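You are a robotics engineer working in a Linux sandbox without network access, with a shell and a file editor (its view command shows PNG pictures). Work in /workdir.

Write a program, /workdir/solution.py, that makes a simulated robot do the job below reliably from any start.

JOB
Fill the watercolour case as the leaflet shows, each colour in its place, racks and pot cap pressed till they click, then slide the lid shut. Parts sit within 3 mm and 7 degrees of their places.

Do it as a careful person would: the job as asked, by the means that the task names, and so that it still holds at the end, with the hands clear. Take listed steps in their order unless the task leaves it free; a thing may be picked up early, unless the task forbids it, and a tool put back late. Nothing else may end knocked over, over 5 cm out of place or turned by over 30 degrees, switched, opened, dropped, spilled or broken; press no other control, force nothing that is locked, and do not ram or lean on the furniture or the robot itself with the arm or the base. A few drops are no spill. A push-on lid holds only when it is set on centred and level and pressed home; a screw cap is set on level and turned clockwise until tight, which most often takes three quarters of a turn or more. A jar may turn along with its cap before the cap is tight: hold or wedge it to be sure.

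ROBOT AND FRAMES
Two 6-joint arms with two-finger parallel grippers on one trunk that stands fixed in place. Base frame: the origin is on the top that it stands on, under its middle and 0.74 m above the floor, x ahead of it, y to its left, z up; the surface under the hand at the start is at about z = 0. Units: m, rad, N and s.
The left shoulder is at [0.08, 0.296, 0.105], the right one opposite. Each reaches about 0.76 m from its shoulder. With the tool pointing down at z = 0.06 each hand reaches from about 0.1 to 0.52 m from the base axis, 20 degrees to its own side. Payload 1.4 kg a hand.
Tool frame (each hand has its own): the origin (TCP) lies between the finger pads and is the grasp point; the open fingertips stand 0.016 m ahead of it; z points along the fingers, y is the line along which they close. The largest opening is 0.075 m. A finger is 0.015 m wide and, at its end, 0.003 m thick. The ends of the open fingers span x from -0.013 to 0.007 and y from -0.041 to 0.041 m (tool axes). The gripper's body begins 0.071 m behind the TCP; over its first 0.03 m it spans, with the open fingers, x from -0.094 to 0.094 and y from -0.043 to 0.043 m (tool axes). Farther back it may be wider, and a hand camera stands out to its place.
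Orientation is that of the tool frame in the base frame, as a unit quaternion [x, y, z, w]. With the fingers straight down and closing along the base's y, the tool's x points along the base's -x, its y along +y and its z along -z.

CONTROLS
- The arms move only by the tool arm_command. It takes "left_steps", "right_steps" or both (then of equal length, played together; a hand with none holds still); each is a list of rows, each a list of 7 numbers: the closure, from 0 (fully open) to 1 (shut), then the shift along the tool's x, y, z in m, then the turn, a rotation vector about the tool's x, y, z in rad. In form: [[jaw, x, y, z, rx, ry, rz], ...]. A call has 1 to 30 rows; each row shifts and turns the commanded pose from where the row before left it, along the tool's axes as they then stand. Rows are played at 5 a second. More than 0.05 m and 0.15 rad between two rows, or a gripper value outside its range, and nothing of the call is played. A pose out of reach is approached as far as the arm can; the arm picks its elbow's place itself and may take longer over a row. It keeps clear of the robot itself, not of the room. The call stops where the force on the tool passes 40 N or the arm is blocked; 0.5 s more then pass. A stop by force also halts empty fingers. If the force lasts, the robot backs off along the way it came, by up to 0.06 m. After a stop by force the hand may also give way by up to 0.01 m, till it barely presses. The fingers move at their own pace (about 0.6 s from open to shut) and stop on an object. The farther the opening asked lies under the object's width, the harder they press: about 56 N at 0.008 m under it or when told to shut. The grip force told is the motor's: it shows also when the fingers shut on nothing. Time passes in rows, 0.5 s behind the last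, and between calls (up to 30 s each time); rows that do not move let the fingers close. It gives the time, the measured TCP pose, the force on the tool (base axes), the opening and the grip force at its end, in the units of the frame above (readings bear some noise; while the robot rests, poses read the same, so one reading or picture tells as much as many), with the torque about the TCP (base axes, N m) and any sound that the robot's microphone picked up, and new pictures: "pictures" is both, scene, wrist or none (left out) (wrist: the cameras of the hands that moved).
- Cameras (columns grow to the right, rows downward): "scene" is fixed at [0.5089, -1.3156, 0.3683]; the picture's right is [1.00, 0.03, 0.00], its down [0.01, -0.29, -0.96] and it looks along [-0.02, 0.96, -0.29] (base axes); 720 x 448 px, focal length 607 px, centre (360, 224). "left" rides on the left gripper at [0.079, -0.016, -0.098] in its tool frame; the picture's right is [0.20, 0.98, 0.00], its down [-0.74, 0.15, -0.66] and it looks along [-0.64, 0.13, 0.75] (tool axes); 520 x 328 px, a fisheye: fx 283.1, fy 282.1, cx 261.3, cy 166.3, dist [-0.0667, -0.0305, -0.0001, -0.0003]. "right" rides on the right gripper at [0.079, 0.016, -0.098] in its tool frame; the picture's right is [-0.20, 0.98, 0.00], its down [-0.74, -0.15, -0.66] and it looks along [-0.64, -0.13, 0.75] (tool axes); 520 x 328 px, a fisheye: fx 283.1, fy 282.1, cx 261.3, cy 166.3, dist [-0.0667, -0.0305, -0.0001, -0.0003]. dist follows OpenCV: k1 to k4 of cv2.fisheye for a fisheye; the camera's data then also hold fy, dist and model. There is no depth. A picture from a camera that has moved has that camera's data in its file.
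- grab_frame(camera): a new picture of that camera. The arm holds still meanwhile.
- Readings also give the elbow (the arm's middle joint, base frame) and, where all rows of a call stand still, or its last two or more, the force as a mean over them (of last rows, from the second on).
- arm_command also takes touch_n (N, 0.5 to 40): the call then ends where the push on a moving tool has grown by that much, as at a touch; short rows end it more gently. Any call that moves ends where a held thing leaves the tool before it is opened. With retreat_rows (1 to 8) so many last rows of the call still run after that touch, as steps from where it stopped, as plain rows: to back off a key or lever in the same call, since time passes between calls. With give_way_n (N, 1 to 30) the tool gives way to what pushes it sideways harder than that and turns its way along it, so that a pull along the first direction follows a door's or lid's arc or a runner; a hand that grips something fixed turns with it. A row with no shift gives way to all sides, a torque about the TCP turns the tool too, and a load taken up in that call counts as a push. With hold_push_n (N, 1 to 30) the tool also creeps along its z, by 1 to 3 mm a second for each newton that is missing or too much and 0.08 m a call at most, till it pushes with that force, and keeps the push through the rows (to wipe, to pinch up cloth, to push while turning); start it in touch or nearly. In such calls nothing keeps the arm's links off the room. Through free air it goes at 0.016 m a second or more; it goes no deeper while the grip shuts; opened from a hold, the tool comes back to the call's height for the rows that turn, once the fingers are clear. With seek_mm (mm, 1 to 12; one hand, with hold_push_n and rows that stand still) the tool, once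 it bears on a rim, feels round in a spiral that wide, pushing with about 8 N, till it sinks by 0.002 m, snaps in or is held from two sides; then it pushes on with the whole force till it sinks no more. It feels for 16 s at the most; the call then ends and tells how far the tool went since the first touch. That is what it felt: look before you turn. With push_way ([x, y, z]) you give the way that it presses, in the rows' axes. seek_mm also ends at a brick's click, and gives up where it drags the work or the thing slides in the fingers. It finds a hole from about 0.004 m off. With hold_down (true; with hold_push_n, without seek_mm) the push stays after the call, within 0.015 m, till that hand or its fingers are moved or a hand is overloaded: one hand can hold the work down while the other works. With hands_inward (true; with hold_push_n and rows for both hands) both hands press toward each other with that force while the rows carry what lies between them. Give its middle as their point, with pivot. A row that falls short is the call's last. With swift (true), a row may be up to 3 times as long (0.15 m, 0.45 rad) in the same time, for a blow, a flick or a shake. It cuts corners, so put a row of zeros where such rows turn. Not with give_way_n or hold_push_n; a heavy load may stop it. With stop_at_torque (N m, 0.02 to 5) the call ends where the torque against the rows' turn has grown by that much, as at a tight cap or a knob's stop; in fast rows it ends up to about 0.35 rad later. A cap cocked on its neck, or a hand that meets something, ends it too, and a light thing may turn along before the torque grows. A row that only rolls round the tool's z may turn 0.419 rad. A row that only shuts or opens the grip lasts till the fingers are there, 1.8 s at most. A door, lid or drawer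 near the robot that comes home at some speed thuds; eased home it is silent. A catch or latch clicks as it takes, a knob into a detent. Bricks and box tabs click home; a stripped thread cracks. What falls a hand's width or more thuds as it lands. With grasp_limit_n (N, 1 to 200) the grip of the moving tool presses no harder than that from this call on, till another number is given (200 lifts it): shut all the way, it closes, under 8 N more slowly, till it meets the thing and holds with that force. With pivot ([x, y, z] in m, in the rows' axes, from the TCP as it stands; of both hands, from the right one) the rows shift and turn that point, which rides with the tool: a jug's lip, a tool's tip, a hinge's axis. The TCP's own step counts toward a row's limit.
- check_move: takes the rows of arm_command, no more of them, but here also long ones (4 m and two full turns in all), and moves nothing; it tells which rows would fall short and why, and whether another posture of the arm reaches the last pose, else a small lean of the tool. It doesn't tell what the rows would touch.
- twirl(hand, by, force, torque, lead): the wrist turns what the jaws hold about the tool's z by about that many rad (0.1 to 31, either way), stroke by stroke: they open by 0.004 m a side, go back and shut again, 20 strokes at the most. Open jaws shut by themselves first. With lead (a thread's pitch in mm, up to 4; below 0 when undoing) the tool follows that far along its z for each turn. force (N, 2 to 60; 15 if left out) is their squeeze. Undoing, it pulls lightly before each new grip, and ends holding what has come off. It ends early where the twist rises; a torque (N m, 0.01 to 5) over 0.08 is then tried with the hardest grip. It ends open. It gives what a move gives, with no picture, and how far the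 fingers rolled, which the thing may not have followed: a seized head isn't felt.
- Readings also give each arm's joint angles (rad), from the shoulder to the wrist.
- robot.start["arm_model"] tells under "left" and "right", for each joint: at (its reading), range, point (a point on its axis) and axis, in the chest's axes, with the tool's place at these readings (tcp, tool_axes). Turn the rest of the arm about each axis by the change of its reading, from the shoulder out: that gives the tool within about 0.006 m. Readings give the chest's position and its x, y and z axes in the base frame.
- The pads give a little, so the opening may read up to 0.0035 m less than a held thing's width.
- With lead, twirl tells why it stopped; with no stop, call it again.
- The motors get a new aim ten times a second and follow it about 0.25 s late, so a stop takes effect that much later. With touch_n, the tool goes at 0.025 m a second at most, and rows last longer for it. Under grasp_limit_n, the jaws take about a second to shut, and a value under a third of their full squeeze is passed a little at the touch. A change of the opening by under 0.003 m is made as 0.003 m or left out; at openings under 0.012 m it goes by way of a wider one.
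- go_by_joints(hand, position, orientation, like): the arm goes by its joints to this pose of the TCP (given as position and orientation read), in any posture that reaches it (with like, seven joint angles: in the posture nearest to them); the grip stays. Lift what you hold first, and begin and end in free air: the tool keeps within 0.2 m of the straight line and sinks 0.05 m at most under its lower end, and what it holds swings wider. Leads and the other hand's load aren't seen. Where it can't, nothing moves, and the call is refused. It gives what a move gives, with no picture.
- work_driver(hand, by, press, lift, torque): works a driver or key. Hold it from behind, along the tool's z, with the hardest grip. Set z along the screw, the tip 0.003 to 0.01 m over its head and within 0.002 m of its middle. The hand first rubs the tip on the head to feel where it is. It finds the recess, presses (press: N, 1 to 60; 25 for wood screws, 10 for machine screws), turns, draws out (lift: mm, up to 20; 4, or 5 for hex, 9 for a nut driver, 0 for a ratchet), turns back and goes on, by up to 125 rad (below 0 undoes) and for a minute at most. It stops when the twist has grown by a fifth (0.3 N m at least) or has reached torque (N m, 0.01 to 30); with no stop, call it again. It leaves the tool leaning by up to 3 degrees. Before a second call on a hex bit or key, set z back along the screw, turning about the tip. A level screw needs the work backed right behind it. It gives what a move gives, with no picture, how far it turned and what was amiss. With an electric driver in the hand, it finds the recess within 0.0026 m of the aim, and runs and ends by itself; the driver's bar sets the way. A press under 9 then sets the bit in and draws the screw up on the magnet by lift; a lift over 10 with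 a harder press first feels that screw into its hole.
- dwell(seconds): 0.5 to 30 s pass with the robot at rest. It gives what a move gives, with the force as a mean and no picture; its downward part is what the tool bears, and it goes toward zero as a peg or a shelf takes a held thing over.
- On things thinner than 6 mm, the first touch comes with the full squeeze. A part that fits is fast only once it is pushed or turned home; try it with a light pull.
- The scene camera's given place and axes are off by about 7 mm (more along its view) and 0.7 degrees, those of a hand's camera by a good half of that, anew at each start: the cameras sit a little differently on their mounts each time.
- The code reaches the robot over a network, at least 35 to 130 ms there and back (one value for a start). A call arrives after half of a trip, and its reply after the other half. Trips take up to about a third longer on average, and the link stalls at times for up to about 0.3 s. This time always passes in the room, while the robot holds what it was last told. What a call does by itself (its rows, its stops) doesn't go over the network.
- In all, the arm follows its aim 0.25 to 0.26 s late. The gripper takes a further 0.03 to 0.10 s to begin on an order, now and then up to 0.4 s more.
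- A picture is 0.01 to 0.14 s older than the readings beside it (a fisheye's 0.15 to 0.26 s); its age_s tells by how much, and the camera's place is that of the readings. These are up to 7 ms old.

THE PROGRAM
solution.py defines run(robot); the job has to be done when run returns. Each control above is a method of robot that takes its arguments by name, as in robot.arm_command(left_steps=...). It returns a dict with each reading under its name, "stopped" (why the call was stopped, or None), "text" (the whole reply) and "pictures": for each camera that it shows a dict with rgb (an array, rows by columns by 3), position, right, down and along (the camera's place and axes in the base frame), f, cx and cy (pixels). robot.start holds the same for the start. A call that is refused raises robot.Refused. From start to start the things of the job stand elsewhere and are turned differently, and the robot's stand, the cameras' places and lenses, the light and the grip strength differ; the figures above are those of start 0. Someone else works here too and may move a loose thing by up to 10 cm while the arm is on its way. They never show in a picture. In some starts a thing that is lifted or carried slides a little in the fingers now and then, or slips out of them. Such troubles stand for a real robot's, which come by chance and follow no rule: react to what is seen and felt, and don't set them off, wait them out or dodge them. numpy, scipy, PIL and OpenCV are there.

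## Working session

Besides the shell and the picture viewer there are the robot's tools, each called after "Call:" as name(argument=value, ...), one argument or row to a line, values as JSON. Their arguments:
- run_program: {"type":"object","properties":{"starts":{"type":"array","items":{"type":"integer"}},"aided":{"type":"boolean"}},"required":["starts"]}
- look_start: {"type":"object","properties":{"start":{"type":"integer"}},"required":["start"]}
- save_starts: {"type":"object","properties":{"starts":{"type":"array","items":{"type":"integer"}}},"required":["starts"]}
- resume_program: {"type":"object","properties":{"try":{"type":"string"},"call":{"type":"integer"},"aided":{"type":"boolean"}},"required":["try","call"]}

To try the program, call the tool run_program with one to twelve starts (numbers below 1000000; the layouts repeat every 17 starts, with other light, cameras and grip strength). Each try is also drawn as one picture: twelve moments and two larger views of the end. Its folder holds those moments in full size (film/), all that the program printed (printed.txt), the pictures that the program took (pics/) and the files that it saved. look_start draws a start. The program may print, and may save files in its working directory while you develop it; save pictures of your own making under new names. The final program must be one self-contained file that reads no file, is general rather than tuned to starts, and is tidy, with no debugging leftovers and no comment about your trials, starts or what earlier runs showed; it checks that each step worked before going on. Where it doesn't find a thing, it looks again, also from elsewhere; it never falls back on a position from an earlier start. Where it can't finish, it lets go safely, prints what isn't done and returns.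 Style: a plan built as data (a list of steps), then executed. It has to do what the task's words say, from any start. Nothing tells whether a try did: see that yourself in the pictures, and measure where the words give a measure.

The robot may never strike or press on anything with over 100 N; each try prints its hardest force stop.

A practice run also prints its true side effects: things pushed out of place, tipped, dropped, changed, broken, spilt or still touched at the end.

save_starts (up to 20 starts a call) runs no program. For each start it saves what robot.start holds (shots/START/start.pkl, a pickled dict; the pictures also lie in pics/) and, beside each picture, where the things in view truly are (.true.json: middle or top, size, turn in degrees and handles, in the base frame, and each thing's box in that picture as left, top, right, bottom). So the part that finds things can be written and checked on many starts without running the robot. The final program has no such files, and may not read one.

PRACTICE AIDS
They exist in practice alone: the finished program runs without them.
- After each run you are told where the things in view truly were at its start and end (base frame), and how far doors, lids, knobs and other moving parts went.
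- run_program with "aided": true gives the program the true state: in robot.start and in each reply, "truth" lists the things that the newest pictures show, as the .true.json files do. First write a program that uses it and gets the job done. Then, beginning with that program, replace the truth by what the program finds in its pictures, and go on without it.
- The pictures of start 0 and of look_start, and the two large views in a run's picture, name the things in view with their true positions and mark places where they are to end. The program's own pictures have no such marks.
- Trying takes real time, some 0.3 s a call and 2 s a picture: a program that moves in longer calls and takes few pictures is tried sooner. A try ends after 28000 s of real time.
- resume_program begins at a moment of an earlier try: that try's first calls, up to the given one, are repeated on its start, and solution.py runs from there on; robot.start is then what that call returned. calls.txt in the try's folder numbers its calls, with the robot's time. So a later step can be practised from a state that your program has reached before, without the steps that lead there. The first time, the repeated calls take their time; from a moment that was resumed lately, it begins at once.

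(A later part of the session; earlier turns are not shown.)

```bash
cd /workdir && grep -E "^(6[0-9]|7[0-3]) " runs/052_start4/notes.txt | cut -c1-150 | head -12; ls runs/052_start7/film; python - <<'EOF'
from dl import *
np.set_printoptions(precision=3,suppress=True,linewidth=200)
w=loadck('052_start7','s1'); r=w.room; L=pickle.load(open('runs/052_start7/log.pkl','rb'))
a,b=w.arms
print([ (e['call'],e['arm']) for e in L['lags'] if 55<e['call']<80])
b.motor=[e for e in L['lags'] if e['arm']=='right'][-1]['motor']; print(b.motor, r.parked(b))
for e in L['lags']:
    if e['arm']=='left' and 68<e['call']<84:
        q=e['path'][-1]; upper,fore,tool=arm_balls(a.root,q); hand=placed(tool,hand_balls(1,.036))
        print(e['call'],q,(e['q']-q),'other %.3f mast %.3f'%(ball_gap(np.vstack([hand,fore,upper]),b.outline(b.q)), ball_gap(np.vstack([hand,fore,upper]),MAST_BALLS)), r.clearance(a,q[None],.036,None,[]))
EOF
```

```text
63 held 0.73 n 215 [-0.2 -0.1 0.2 | 0.3 -0.5 -0.0] gap 36.3
63 case 0.78 n 200 [5.2 -8.8 1.5 | 0.1 0.1 0.1]
63 RACK 1 -1 0.7 (0, 0.3, 1.3) [-9.1 -0.4 1.0 | 0.7 0.1 -0.2] t [-6.  -5.7 -0.6] s [ 0.4 -0.4 -0.9] f [0.7 0.1 0.2] BAD
68 held 0.71 n 215 [0.1 0.0 -0.1 | 0.1 0.2 0.1] gap 36.3
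68 case 0.83 n 285 [-4.7 8.0 2.2 | 0.2 -0.0 -0.1]
00_0s.png
01_14s.png
02_34s.png
03_56s.png
04_78s.png
05_97s.png
06_120s.png
07_143s.png
08_175s.png
09_211s.png
10_253s.png
11_292s.png
[(57, 'left'), (59, 'left'), (61, 'left'), (63, 'left'), (65, 'left'), (67, 'left'), (68, 'left'), (69, 'left'), (70, 'left'), (71, 'left'), (74, 'left'), (78, 'left'), (79, 'left')]
[-1.391 -0.756  2.149  1.207 -0.033 -0.007] [-1.4  -0.75  2.15  1.2   0.    0.  ]
69 [-1.345  0.717  1.32   0.959  0.062 -0.73 ] [ 0.    -0.048 -0.005  0.047  0.002 -0.008] other 0.052 mast 0.123 [-0.012]
70 [-1.358  0.7    1.348  0.948  0.064 -0.717] [ 0.008 -0.036 -0.026  0.049  0.003 -0.021] other 0.046 mast 0.116 [-0.012]
71 [-1.298  0.71   1.236  1.08  -0.096 -0.76 ] [-0.    -0.009 -0.003  0.023  0.018 -0.015] other 0.070 mast 0.130 [0.01]
74 [-1.293  0.681  1.048  1.308 -0.078 -0.78 ] [ 0.006 -0.003  0.009 -0.006  0.001 -0.004] other 0.062 mast 0.147 [0.068]
78 [-1.364  0.743  1.252  0.959  0.066 -0.67 ] [ 0.01  -0.023 -0.033  0.069 -0.001  0.004] other 0.042 mast 0.124 [-0.007]
79 [-1.364  0.748  1.268  0.938  0.066 -0.67 ] [ 0.01  -0.036 -0.028  0.067  0.001  0.003] other 0.043 mast 0.124 [-0.013]
80 [-1.358  0.724  1.309  0.921  0.065 -0.675] [ 0.004 -0.033 -0.033  0.051  0.004  0.005] other 0.045 mast 0.123 [-0.013]
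81 [-1.371  0.708  1.336  0.91   0.068 -0.662] [ 0.017 -0.03  -0.037  0.039  0.007  0.   ] other 0.038 mast 0.116 [-0.013]
82 [-1.343  0.853  0.998  1.24  -0.011 -0.68 ] [ 0.007  0.    -0.024  0.012 -0.02   0.008] other 0.051 mast 0.119 [0.01]
```

View /workdir/runs/052_start7/film.png

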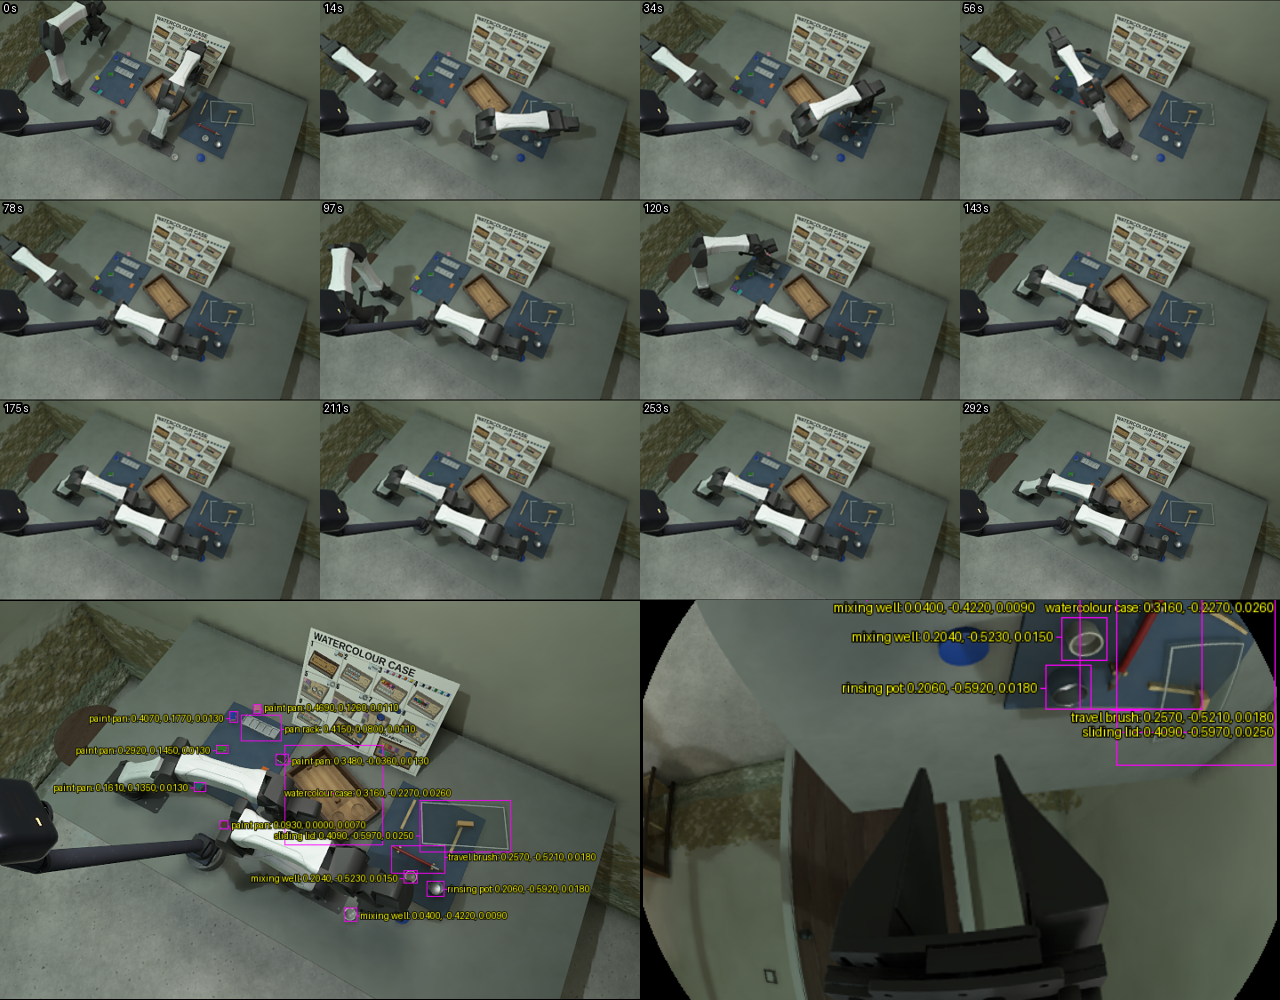

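```bash
cd /workdir; wc -l src/*.py; cat build.sh
```

```text
   243 src/a_geometry.py
   430 src/b_vision.py
   144 src/c_scene.py
   198 src/d_arm.py
    83 src/e_calibration.py
   145 src/f_parts.py
   184 src/g_room.py
   109 src/h_survey.py
   105 src/i_find.py
   178 src/j_grasps.py
   147 src/j_slides.py
   318 src/k_handler.py
   278 src/l_worker.py
    47 src/m_plan.py
  2609 total
#!/bin/bash
# build.sh [extra files]: lib.py = all of src; solution.py = src + extras
cd /workdir; cat src/*.py > lib.py; cat src/*.py "$@" > solution.py
```

```bash
cd /workdir; cat src/a_geometry.py src/d_arm.py
```

```text
"""Fill the watercolour case as its leaflet shows and slide the lid shut.

The hand cameras do the measuring: wire models of the case and its parts are fitted to the edges
in their pictures, which also calibrates the soft arms. The job is the list PLAN at the end.
Poses are 4 x 4 matrices in the base frame; a part's origin is the middle of its underside.
"""
from collections import Counter
from copy import copy
from dataclasses import dataclass
from functools import cache

import cv2
import numpy as np
from scipy.linalg import block_diag
from scipy.sparse import csr_matrix
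from scipy.sparse.csgraph import dijkstra
from scipy.spatial.transform import Rotation

MM = 0.001
DEG = np.pi / 180
UP = np.array([0.0, 0.0, 1.0])


class Trouble(Exception):
    """A step did not work out."""


# ---------------------------------------------------------------- poses (most take stacks of them)

def pose(at=(0, 0, 0), turn=None):
    at = np.asarray(at, float)
    T = np.tile(np.eye(4), at.shape[:-1] + (1, 1))
    T[..., :3, 3] = at
    if turn is not None:
        T[..., :3, :3] = turn
    return T


def shift(x=0.0, y=0.0, z=0.0):
    return pose(np.stack(np.broadcast_arrays(x, y, z), -1))


def spin(axis, angle):
    T = np.tile(np.eye(4), np.shape(angle) + (1, 1))
    a, b = (axis + 1) % 3, (axis + 2) % 3
    T[..., a, a] = T[..., b, b] = np.cos(angle)
    T[..., b, a] = np.sin(angle)
    T[..., a, b] = -np.sin(angle)
    return T


def rot_x(angle):
    return spin(0, angle)


def rot_y(angle):
    return spin(1, angle)


def rot_z(angle):
    return spin(2, angle)


def rot(vector):
    return pose(turn=cv2.Rodrigues(np.array(vector, float))[0])


def flat(x, y, yaw, z=0.0):
    return shift(x, y, z) @ rot_z(yaw)


def inv(T):
    turn = np.swapaxes(T[..., :3, :3], -1, -2)
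    return pose(-(turn @ T[..., :3, 3:])[..., 0], turn)


def apply(T, points):
    moved = np.asarray(points) @ np.swapaxes(T[..., :3, :3], -1, -2)
    return moved + (T[..., :3, 3] if np.ndim(points) == 1 else T[..., None, :3, 3])


def rotvec(T):
    return Rotation.from_matrix(T[..., :3, :3]).as_rotvec()


def nudge(T, step):
    """T shifted by step[:3] and turned about its own origin by step[3:], in base axes."""
    return pose(T[:3, 3] + step[:3], rot(step[3:])[:3, :3] @ T[:3, :3])


def between(A, B):
    """The nudge that takes A to B."""
    return np.concatenate([B[..., :3, 3] - A[..., :3, 3], rotvec(B @ inv(A))], -1)


def heading(v):
    return np.arctan2(v[..., 1], v[..., 0])


def yaw_of(T):
    return heading(T[..., 0])


def tilt_of(T):
    return np.arccos(np.clip(T[..., 2, 2], -1, 1))


def level(T, z=0.0):
    return flat(*T[:2, 3], yaw_of(T), z)


def levelled(T):
    """T turned the short way so that one of its axes stands upright."""
    axis = np.abs(T[2, :3]).argmax()
    way = np.cross(T[:3, axis] * np.sign(T[2, axis]), UP)
    return nudge(T, np.r_[0, 0, 0, unit(way) * np.arcsin(norm(way))])


def wrap(angle, period=2 * np.pi):
    return (angle + period / 2) % period - period / 2


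def norm(v):
    return np.sqrt((np.asarray(v) ** 2).sum(-1))


def unit(v):
    return v / (norm(v)[..., None] + 1e-12)


def ramp(value, low, high):
    return np.clip((value - low) / (high - low), 0, 1)


def combinations(*choices):
    """Every combination of the choices, as one flat array for each."""
    return [grid.ravel() for grid in np.meshgrid(*choices, indexing="ij")]


def box_distance(points, low, high):
    """Signed distance of points from an axis-aligned box."""
    d = np.maximum(np.asarray(low) - points, points - np.asarray(high))
    return norm(np.maximum(d, 0)) + np.minimum(d.max(-1), 0)


def ball_gap(balls, others):
    """The least gap between two sets of balls (x, y, z, radius)."""
    apart = norm(balls[..., :, None, :3] - others[..., None, :, :3])
    return (apart - balls[..., :, None, 3] - others[..., None, :, 3]).min((-1, -2))


def placed(T, balls):
    centres = apply(T, balls[:, :3])
    return np.concatenate([centres, np.broadcast_to(balls[:, 3:], centres.shape[:-1] + (1,))], -1)


DOWN = rot_y(np.pi)


# ---------------------------------------------------------------- arm kinematics
# Joints: base yaw, shoulder, elbow, wrist pitch, wrist yaw, roll; the same signs for both arms.

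SHOULDER, UPPER_ARM, FOREARM, WRIST = 0.02, 0.264, (0.245, 0.06), 0.074
TOOL = np.array([0.044, 0.0, 0.1662])
JOINT_LOW = np.array([-2.58, -1.53, 0.25, -1.535, -1.53, -2.055])
JOINT_HIGH = np.array([2.58, 2.05, 3.05, 1.535, 1.53, 2.055])
JOINT_AXES = (2, 1, 1, 1, 0, 2)


def links(root, q):
    """The frames that the six joints turn, and the tool's."""
    q = np.moveaxis(q, -1, 0)
    base = pose(root) @ rot_z(q[0])
    shoulder = base @ shift(SHOULDER) @ rot_y(q[1])
    elbow = shoulder @ shift(z=UPPER_ARM) @ rot_y(q[2] - np.pi / 2)
    pitch = elbow @ shift(FOREARM[0], 0, FOREARM[1]) @ rot_y(q[3] - np.pi / 2)
    centre = pitch @ shift(z=-WRIST) @ rot_x(q[4])
    roll = centre @ rot_z(q[5])
    return base, shoulder, elbow, pitch, centre, roll, roll @ DOWN @ pose(TOOL)


def forward(root, q):
    return links(root, q)[-1]


def inverse(root, T):
    """Joint angles for a tool pose; not a number where it is too far away."""
    centre = apply(T, -TOOL) - root
    yaw = heading(centre)
    M = rot_z(-yaw) @ T @ DOWN
    pitch = np.arctan2(M[..., 0, 2], M[..., 2, 2])
    r = norm(centre[..., :2]) - SHOULDER + WRIST * np.sin(pitch)
    z = centre[..., 2] + WRIST * np.cos(pitch)
    fore = np.hypot(*FOREARM)
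    cosine = (r * r + z * z - UPPER_ARM ** 2 - fore ** 2) / (2 * UPPER_ARM * fore)
    bend = np.where(np.abs(cosine) <= 1, np.arccos(np.clip(cosine, -1, 1)), np.nan)
    shoulder = np.arctan2(r, z) - np.arctan2(fore * np.sin(bend), UPPER_ARM + fore * cosine)
    elbow = bend + np.arctan2(FOREARM[1], FOREARM[0])
    return np.stack([yaw, shoulder, elbow, pitch - shoulder - elbow + np.pi,
                     -np.arcsin(np.clip(M[..., 1, 2], -1, 1)), np.arctan2(M[..., 1, 0], M[..., 1, 1])], -1)


def twists(frames, axes, point):
    """As columns, the nudges of a point that turns about an axis of each frame give."""
    return np.array([[*np.cross(F[:3, axis], point - F[:3, 3]), *F[:3, axis]] for F, axis in zip(frames, axes)]).T


def jacobian(root, q, point):
    return twists(links(root, q), JOINT_AXES, point)


# The robot as balls (x, y, z, radius). The hand's are in the tool frame, a finger's y from its pad.
FINGER_BALLS = MM * np.array([
    [4.5, 1.3, 14, 2], [-3, 1.3, 14, 2], [4.5, 2, 6, 2.5], [-8, 2, 6, 2.5], [4, 2.5, -2, 3],
    [-11, 2.5, -2, 3], [3, 3.5, -11, 4], [-14, 3.5, -11, 4], [2, 5.5, -21, 6], [-18, 5.5, -21, 6],
    [0, 8, -32, 8], [-22, 8, -32, 8], [-3, 11, -45, 11], [-27, 11, -45, 11],
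    [-3, 12, -60, 12], [-45, 11, -50, 11], [-65, 12, -61, 12], [-83, 12, -66, 11]])
BODY_BALLS = MM * np.array(
    [[x, y, -80, 12] for x in (0, -28, -56, -83) for y in (-33, 0, 33)]
    + [[-44, 0, z, 36] for z in (-112, -140, -170)] + [[x, 0, -108, 10] for x in (5, 30, 55)])
CAMERA_BALL = MM * np.array([87, 0, -107, 21])
HAND_OUTLINE = MM * np.array([[0, 0, -20, 55], [-45, 0, -80, 65], [-44, 0, -150, 42], [20, 0, -95, 50], [85, 0, -107, 40]])
UPPER_BALLS = np.array([[0, 0, z, 0.04 if z else 0.048] for z in np.linspace(0, UPPER_ARM, 7)])
FORE_BALLS = np.array([[x, 0, FOREARM[1], 0.038] for x in np.linspace(0.03, FOREARM[0], 6)])
MOTOR_BALLS = np.array([[0.035, 0, -WRIST, 0.038], [0.072, 0, -WRIST, 0.04]])
PILLAR_BALLS = np.array([[0, 0, -0.09, 0.038], [0, 0, -0.06, 0.038]])
MAST_BALLS = np.array([[0, 0, 0.01, 0.056], [0, 0, 0.04, 0.057], [0, 0, 0.08, 0.041]]
                      + [[0.004 - 0.31 * s, 0, 0.07 + 0.95 * s, 0.027] for s in np.arange(0.03, 0.75, 0.035)])
FOOT = MM * np.array([39, 103, 59])     # the box round an arm's foot that the controller keeps the hand out of


def hand_balls(side, gap):
    camera = CAMERA_BALL + (0, -0.018 * side, 0, 0)
    return np.vstack([(FINGER_BALLS + (0, gap / 2, 0, 0)) * (1, s, 1, 1) for s in (1, -1)]
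                     + [BODY_BALLS, camera])


def arm_balls(root, q):
    """Balls round the pillar and upper arm, balls round the forearm and wrist, and the tool pose."""
    base, shoulder, elbow, pitch, _, _, tool = links(root, q)
    upper = np.concatenate([placed(base, PILLAR_BALLS), placed(shoulder, UPPER_BALLS)], -2)
    return upper, np.concatenate([placed(elbow, FORE_BALLS), placed(pitch, MOTOR_BALLS)], -2), tool



# ---------------------------------------------------------------- one arm

FULL_GAP = 0.075
PAD = np.array([0.00075, 0, 0.0125])    # the point of the pads that takes a part, in the tool frame
PLAY = 0.001 * np.array([3.5, 1, 0.5, 2.5, 3.5, 2])      # a link trails its motor by this much
STIFFNESS = np.array([80, 80, 80, 10, 10, 10])           # of the motors, in N m per rad
OFFSETS, SAG, MOUNT = slice(0, 6), slice(6, 9), slice(9, 15)
ERROR_DOUBT = np.array([0.03] + [0.05] * 5 + [0.03] * 3 + [0.004] * 3 + [0.012] * 3)


def levers(q):
    """How far out the hand hangs from the shoulder, the elbow and the wrist, in the joints' places."""
    slope = q[..., 1] + q[..., 2] - np.pi / 2
    wrist = -0.13 * np.sin(slope + q[..., 3] - np.pi / 2)
    elbow = wrist + FOREARM[0] * np.cos(slope) + FOREARM[1] * np.sin(slope)
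    return np.stack([elbow + UPPER_ARM * np.sin(q[..., 1]), elbow, wrist], -1)


class Arm:
    """An arm with what is known of its errors. Joint angles are the links' true ones unless named motor or aim."""

    def __init__(self, robot, name):
        self.robot, self.name, self.side = robot, name, 1 if name == "left" else -1
        points = robot.start["arm_model"][name]["point"]
        self.root = np.round(robot.start["chest position"], 2) * (1, 1, 0) + (*points[0][:2], robot.start["chest position"][2])
        self.errors = np.zeros(len(ERROR_DOUBT))
        self.motor, self.way = None, np.zeros(6)
        self.read(robot.start)
        self.nominal_mount = inv(forward(self.root, self.motor)) @ View(robot.start["pictures"][name]).T
        self.aim, self.synced = self.motor.copy(), False
        self.rub, self.stops = np.ones(6), np.full(6, 2)    # each joint's friction over the usual, and from how many stops
        self.opening, self.stopped = self.gap, None
        self.held = self.hold = None    # the part in the fingers, and its pose in the tool frame
        self.grasp = None               # how it was taken
        self.gain = np.ones(3)          # the camera's white balance
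        self.probe = View(robot.start["pictures"][name])    # to try out what a picture would show
        self.probe.T = self.mount
        self.probe.blocked |= self.probe.cover([np.vstack(finger_hulls(gap)[:4]) for gap in (0, FULL_GAP)] + finger_hulls(0)[4:], 4)
        self.probe.blocked[:12] = self.probe.blocked[-12:] = True

    def read(self, reply):
        j, s = reply[self.name + "_joint angles"], self.side
        motor = np.array([-s * j[0], j[1], j[3], j[4], s * (j[5] - np.pi / 2), s * j[6]])
        position = forward(self.root, motor)[:3, 3]
        J = jacobian(self.root, motor, position)[:3]
        motor += J.T @ np.linalg.solve(J @ J.T + 0.02 * np.eye(3), reply[self.name + "_position"] - position)
        if self.motor is not None:
            self.way = np.clip(self.way + (motor - self.motor) / np.maximum(PLAY, 0.002), -1, 1)
        self.motor, self.reply = motor, reply
        self.gap = reply[self.name + "_finger_gap"]
        self.force = np.array(reply[self.name + "_contact_force"])

    def bend(self, q):
        """True minus motor angles, without the play."""
        bend = np.zeros(np.shape(q)) + self.errors[OFFSETS]
        bend[..., 1:4] += self.errors[SAG] * levers(q)
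        return bend

    def joints(self, motor, way):
        return motor + self.bend(motor) - PLAY * way

    @property
    def q(self):
        return self.joints(self.motor, self.way)

    @property
    def tool(self):
        return forward(self.root, self.q)

    @property
    def mount(self):
        return nudge(self.nominal_mount, self.errors[MOUNT])

    @property
    def load(self):
        """Balls round what is held, in the tool frame."""
        return None if self.held is None else placed(self.hold, self.held.kind.balls)

    def friction(self, q):
        """How far a moving motor trails its aim."""
        shoulder, _, wrist = np.abs(levers(q))
        return 0.001 * self.rub * (7, np.clip(66 * shoulder - 2, 8, 30), 18, 13 + 35 * wrist, 13, 14)

    def strain(self, q, point, force):
        """How far the motors must be aimed past their angles for a point of the tool to exert a force."""
        return jacobian(self.root, q, apply(forward(self.root, q), point))[:3].T @ force / STIFFNESS

    def droop(self, q):
        """How far the weight of the arm and of what it holds takes the motors past their aim."""
        load = 0 if self.held is None else self.strain(q, self.hold[:3, 3], self.held.kind.weight * UP)
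        return np.r_[0, levers(q) * (0.014, 0.005, 0.02), 0, 0] - load

    def lag(self):
        """How far the motors trail their aim, in units of their friction."""
        return (self.aim + self.droop(self.q) - self.motor) / self.friction(self.q)

    def slack(self, q):
        """How far the motors stay from their limits at these angles; -1 where there are none."""
        motor = q - self.bend(q)
        return np.nan_to_num(np.minimum(motor - JOINT_LOW, JOINT_HIGH - motor).min(-1), nan=-1)

    def self_gap(self, q, gap):
        """How clear of the robot itself the hand is for the controller, which goes by the motors' angles."""
        upper, _, tool = arm_balls(self.root, q - self.bend(q))
        hand = placed(tool, hand_balls(self.side, gap))
        foot = (box_distance(hand[..., :3] - self.root * (1, 1, 0), -FOOT, FOOT) - hand[..., 3]).min(-1)
        return np.min([foot, ball_gap(hand, upper[..., 2:, :]), ball_gap(hand, MAST_BALLS[:10])], 0)

    def balls(self):
        upper, fore, tool = arm_balls(self.root, self.q)
        return np.vstack([upper, fore, placed(tool, hand_balls(self.side, self.gap))])

    def outline(self, q):
        """Fewer and larger balls round the arm at some angles."""
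        upper, fore, tool = arm_balls(self.root, q)
        return np.vstack([upper, fore, placed(tool, HAND_OUTLINE)])

    def sync(self):
        """Tell the controller the motors' aim anew, since steps add up with small errors; after a stop, where they stand."""
        aim = np.clip(self.aim if self.synced else self.motor, JOINT_LOW + 0.01, JOINT_HIGH - 0.01)
        T = forward(self.root, aim)
        self.read(self.robot.go_by_joints(hand=self.name, position=T[:3, 3].tolist(), like=list(self.reply[self.name + "_joint angles"]),
                                          orientation=Rotation.from_matrix(T[:3, :3]).as_quat().tolist()))
        self.aim, self.synced = aim, True

    def play(self, aims, pace=0.04, still=0, **options):
        """Lead the motors' aim through a list of angles, by at most pace metres a row."""
        path = [self.aim]
        for aim in np.clip(np.reshape(aims, (-1, 6)), JOINT_LOW, JOINT_HIGH):
            poses = forward(self.root, np.linspace(path[-1], aim, 9))
            steps = between(poses[:-1], poses[1:])
            count = 8 * max(norm(steps[:, :3]).max() / pace, norm(steps[:, 3:]).max() / min(0.135, 5 * pace))
            path += list(np.linspace(path[-1], aim, int(count) + 2)[1:])
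        poses = forward(self.root, np.array(path + path[-1:] * still))
        steps = inv(poses[:-1]) @ poses[1:]
        rows = np.c_[np.full(len(steps), np.clip(1 - self.opening / FULL_GAP, 0, 1)), steps[:, :3, 3], rotvec(steps)]
        for first in range(0, len(rows), 30):
            reply = self.robot.arm_command(**{self.name + "_steps": rows[first:first + 30].tolist()}, **options)
            self.read(reply)
            self.aim, self.stopped = path[min(first + 30, len(path) - 1)], reply["stopped"]
            if self.stopped or "out of reach" in reply["text"] or np.abs(self.aim - self.motor).max() > 0.35:
                self.aim, self.synced = self.motor.copy(), False
                raise Trouble(f"the {self.name} arm was stopped: {self.stopped or 'it fell short'}")

    def follow(self, path, pace=0.04, still=1, forces=(0 * UP,), point=PAD, **options):
        """Lead the links through a list of angles, aiming ahead by the friction, the play and a force to bear on with."""
        aims, last, play, run = [], self.q, self.way, np.zeros(6)
        lead = np.clip(self.lag(), -0.7, 0.7)
        for q, force in zip(path, np.linspace(forces[0], forces[-1], len(path) + 1)[1:]):
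            step = np.where(np.abs(q - last) > 0.002, q - last, 0)
            last, run = last + step, np.where(run * step < 0, 0, run) + step
            lead, play = (np.where(step, np.sign(step), old) for old in (lead, play))
            aims.append(q - self.bend(q - self.bend(q)) + PLAY * play + self.friction(q) * lead - self.droop(q)
                        + self.strain(q, point, force))
        self.play(aims, pace, still, **options)
        if still and not np.any(forces) and self.tool[2, 3] > 0.07:
            self.stops = self.stops + (np.abs(run) > 0.035)
            self.rub = self.rub * (1 + (np.abs(run) > 0.035) * np.clip(lead * self.lag() - 1, -0.7, 0.7) / self.stops)

    def glide(self, *targets, pace=0.012, **options):
        """Lead the tool along straight lines through poses."""
        poses = [self.tool]
        for T in targets:
            start, step = poses[-1], between(poses[-1], T)
            shares = np.linspace(0, 1, 2 + int(max(norm(step[:3]), 0.15 * norm(step[3:])) / max(0.9 * pace, 0.005)))
            poses += [nudge(start, share * step) for share in shares[1:]]
        path = inverse(self.root, np.array(poses[1:]))
        if np.isnan(path).any():
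            raise Trouble(f"the {self.name} arm can't reach")
        self.follow(path, pace, **options)

    def push(self, force, point=PAD, **options):
        """Aim the motors so that a point of the tool bears on what it touches with a force."""
        strain = self.strain(self.q, point, force)
        self.play([self.motor - self.droop(self.q) + strain + np.clip(strain, -self.friction(self.q), self.friction(self.q))], **options)

    def grip(self, opening, **options):
        self.opening = opening
        self.play([], still=2, **options)

    def look(self, bodies):
        """A picture, in which the balls bodies stand in the way."""
        view = View(self.robot.grab_frame(camera=self.name)["pictures"][self.name])
        view.arm, view.motor, view.way, view.gap, view.bodies = self, self.motor, self.way, self.gap, bodies
        self.locate(view)
        self.mask(view)
        return view

    def locate(self, view):
        view.tool = forward(self.root, self.joints(view.motor, view.way))
        view.T = view.tool @ self.mount

    def mask(self, view):
        view.balance(self.gain)
        fingers = view.cover([apply(view.tool, hull) for hull in finger_hulls(view.gap)], 3)
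        view.blocked = view.off_lens | fingers | view.cover_balls(view.bodies)
```

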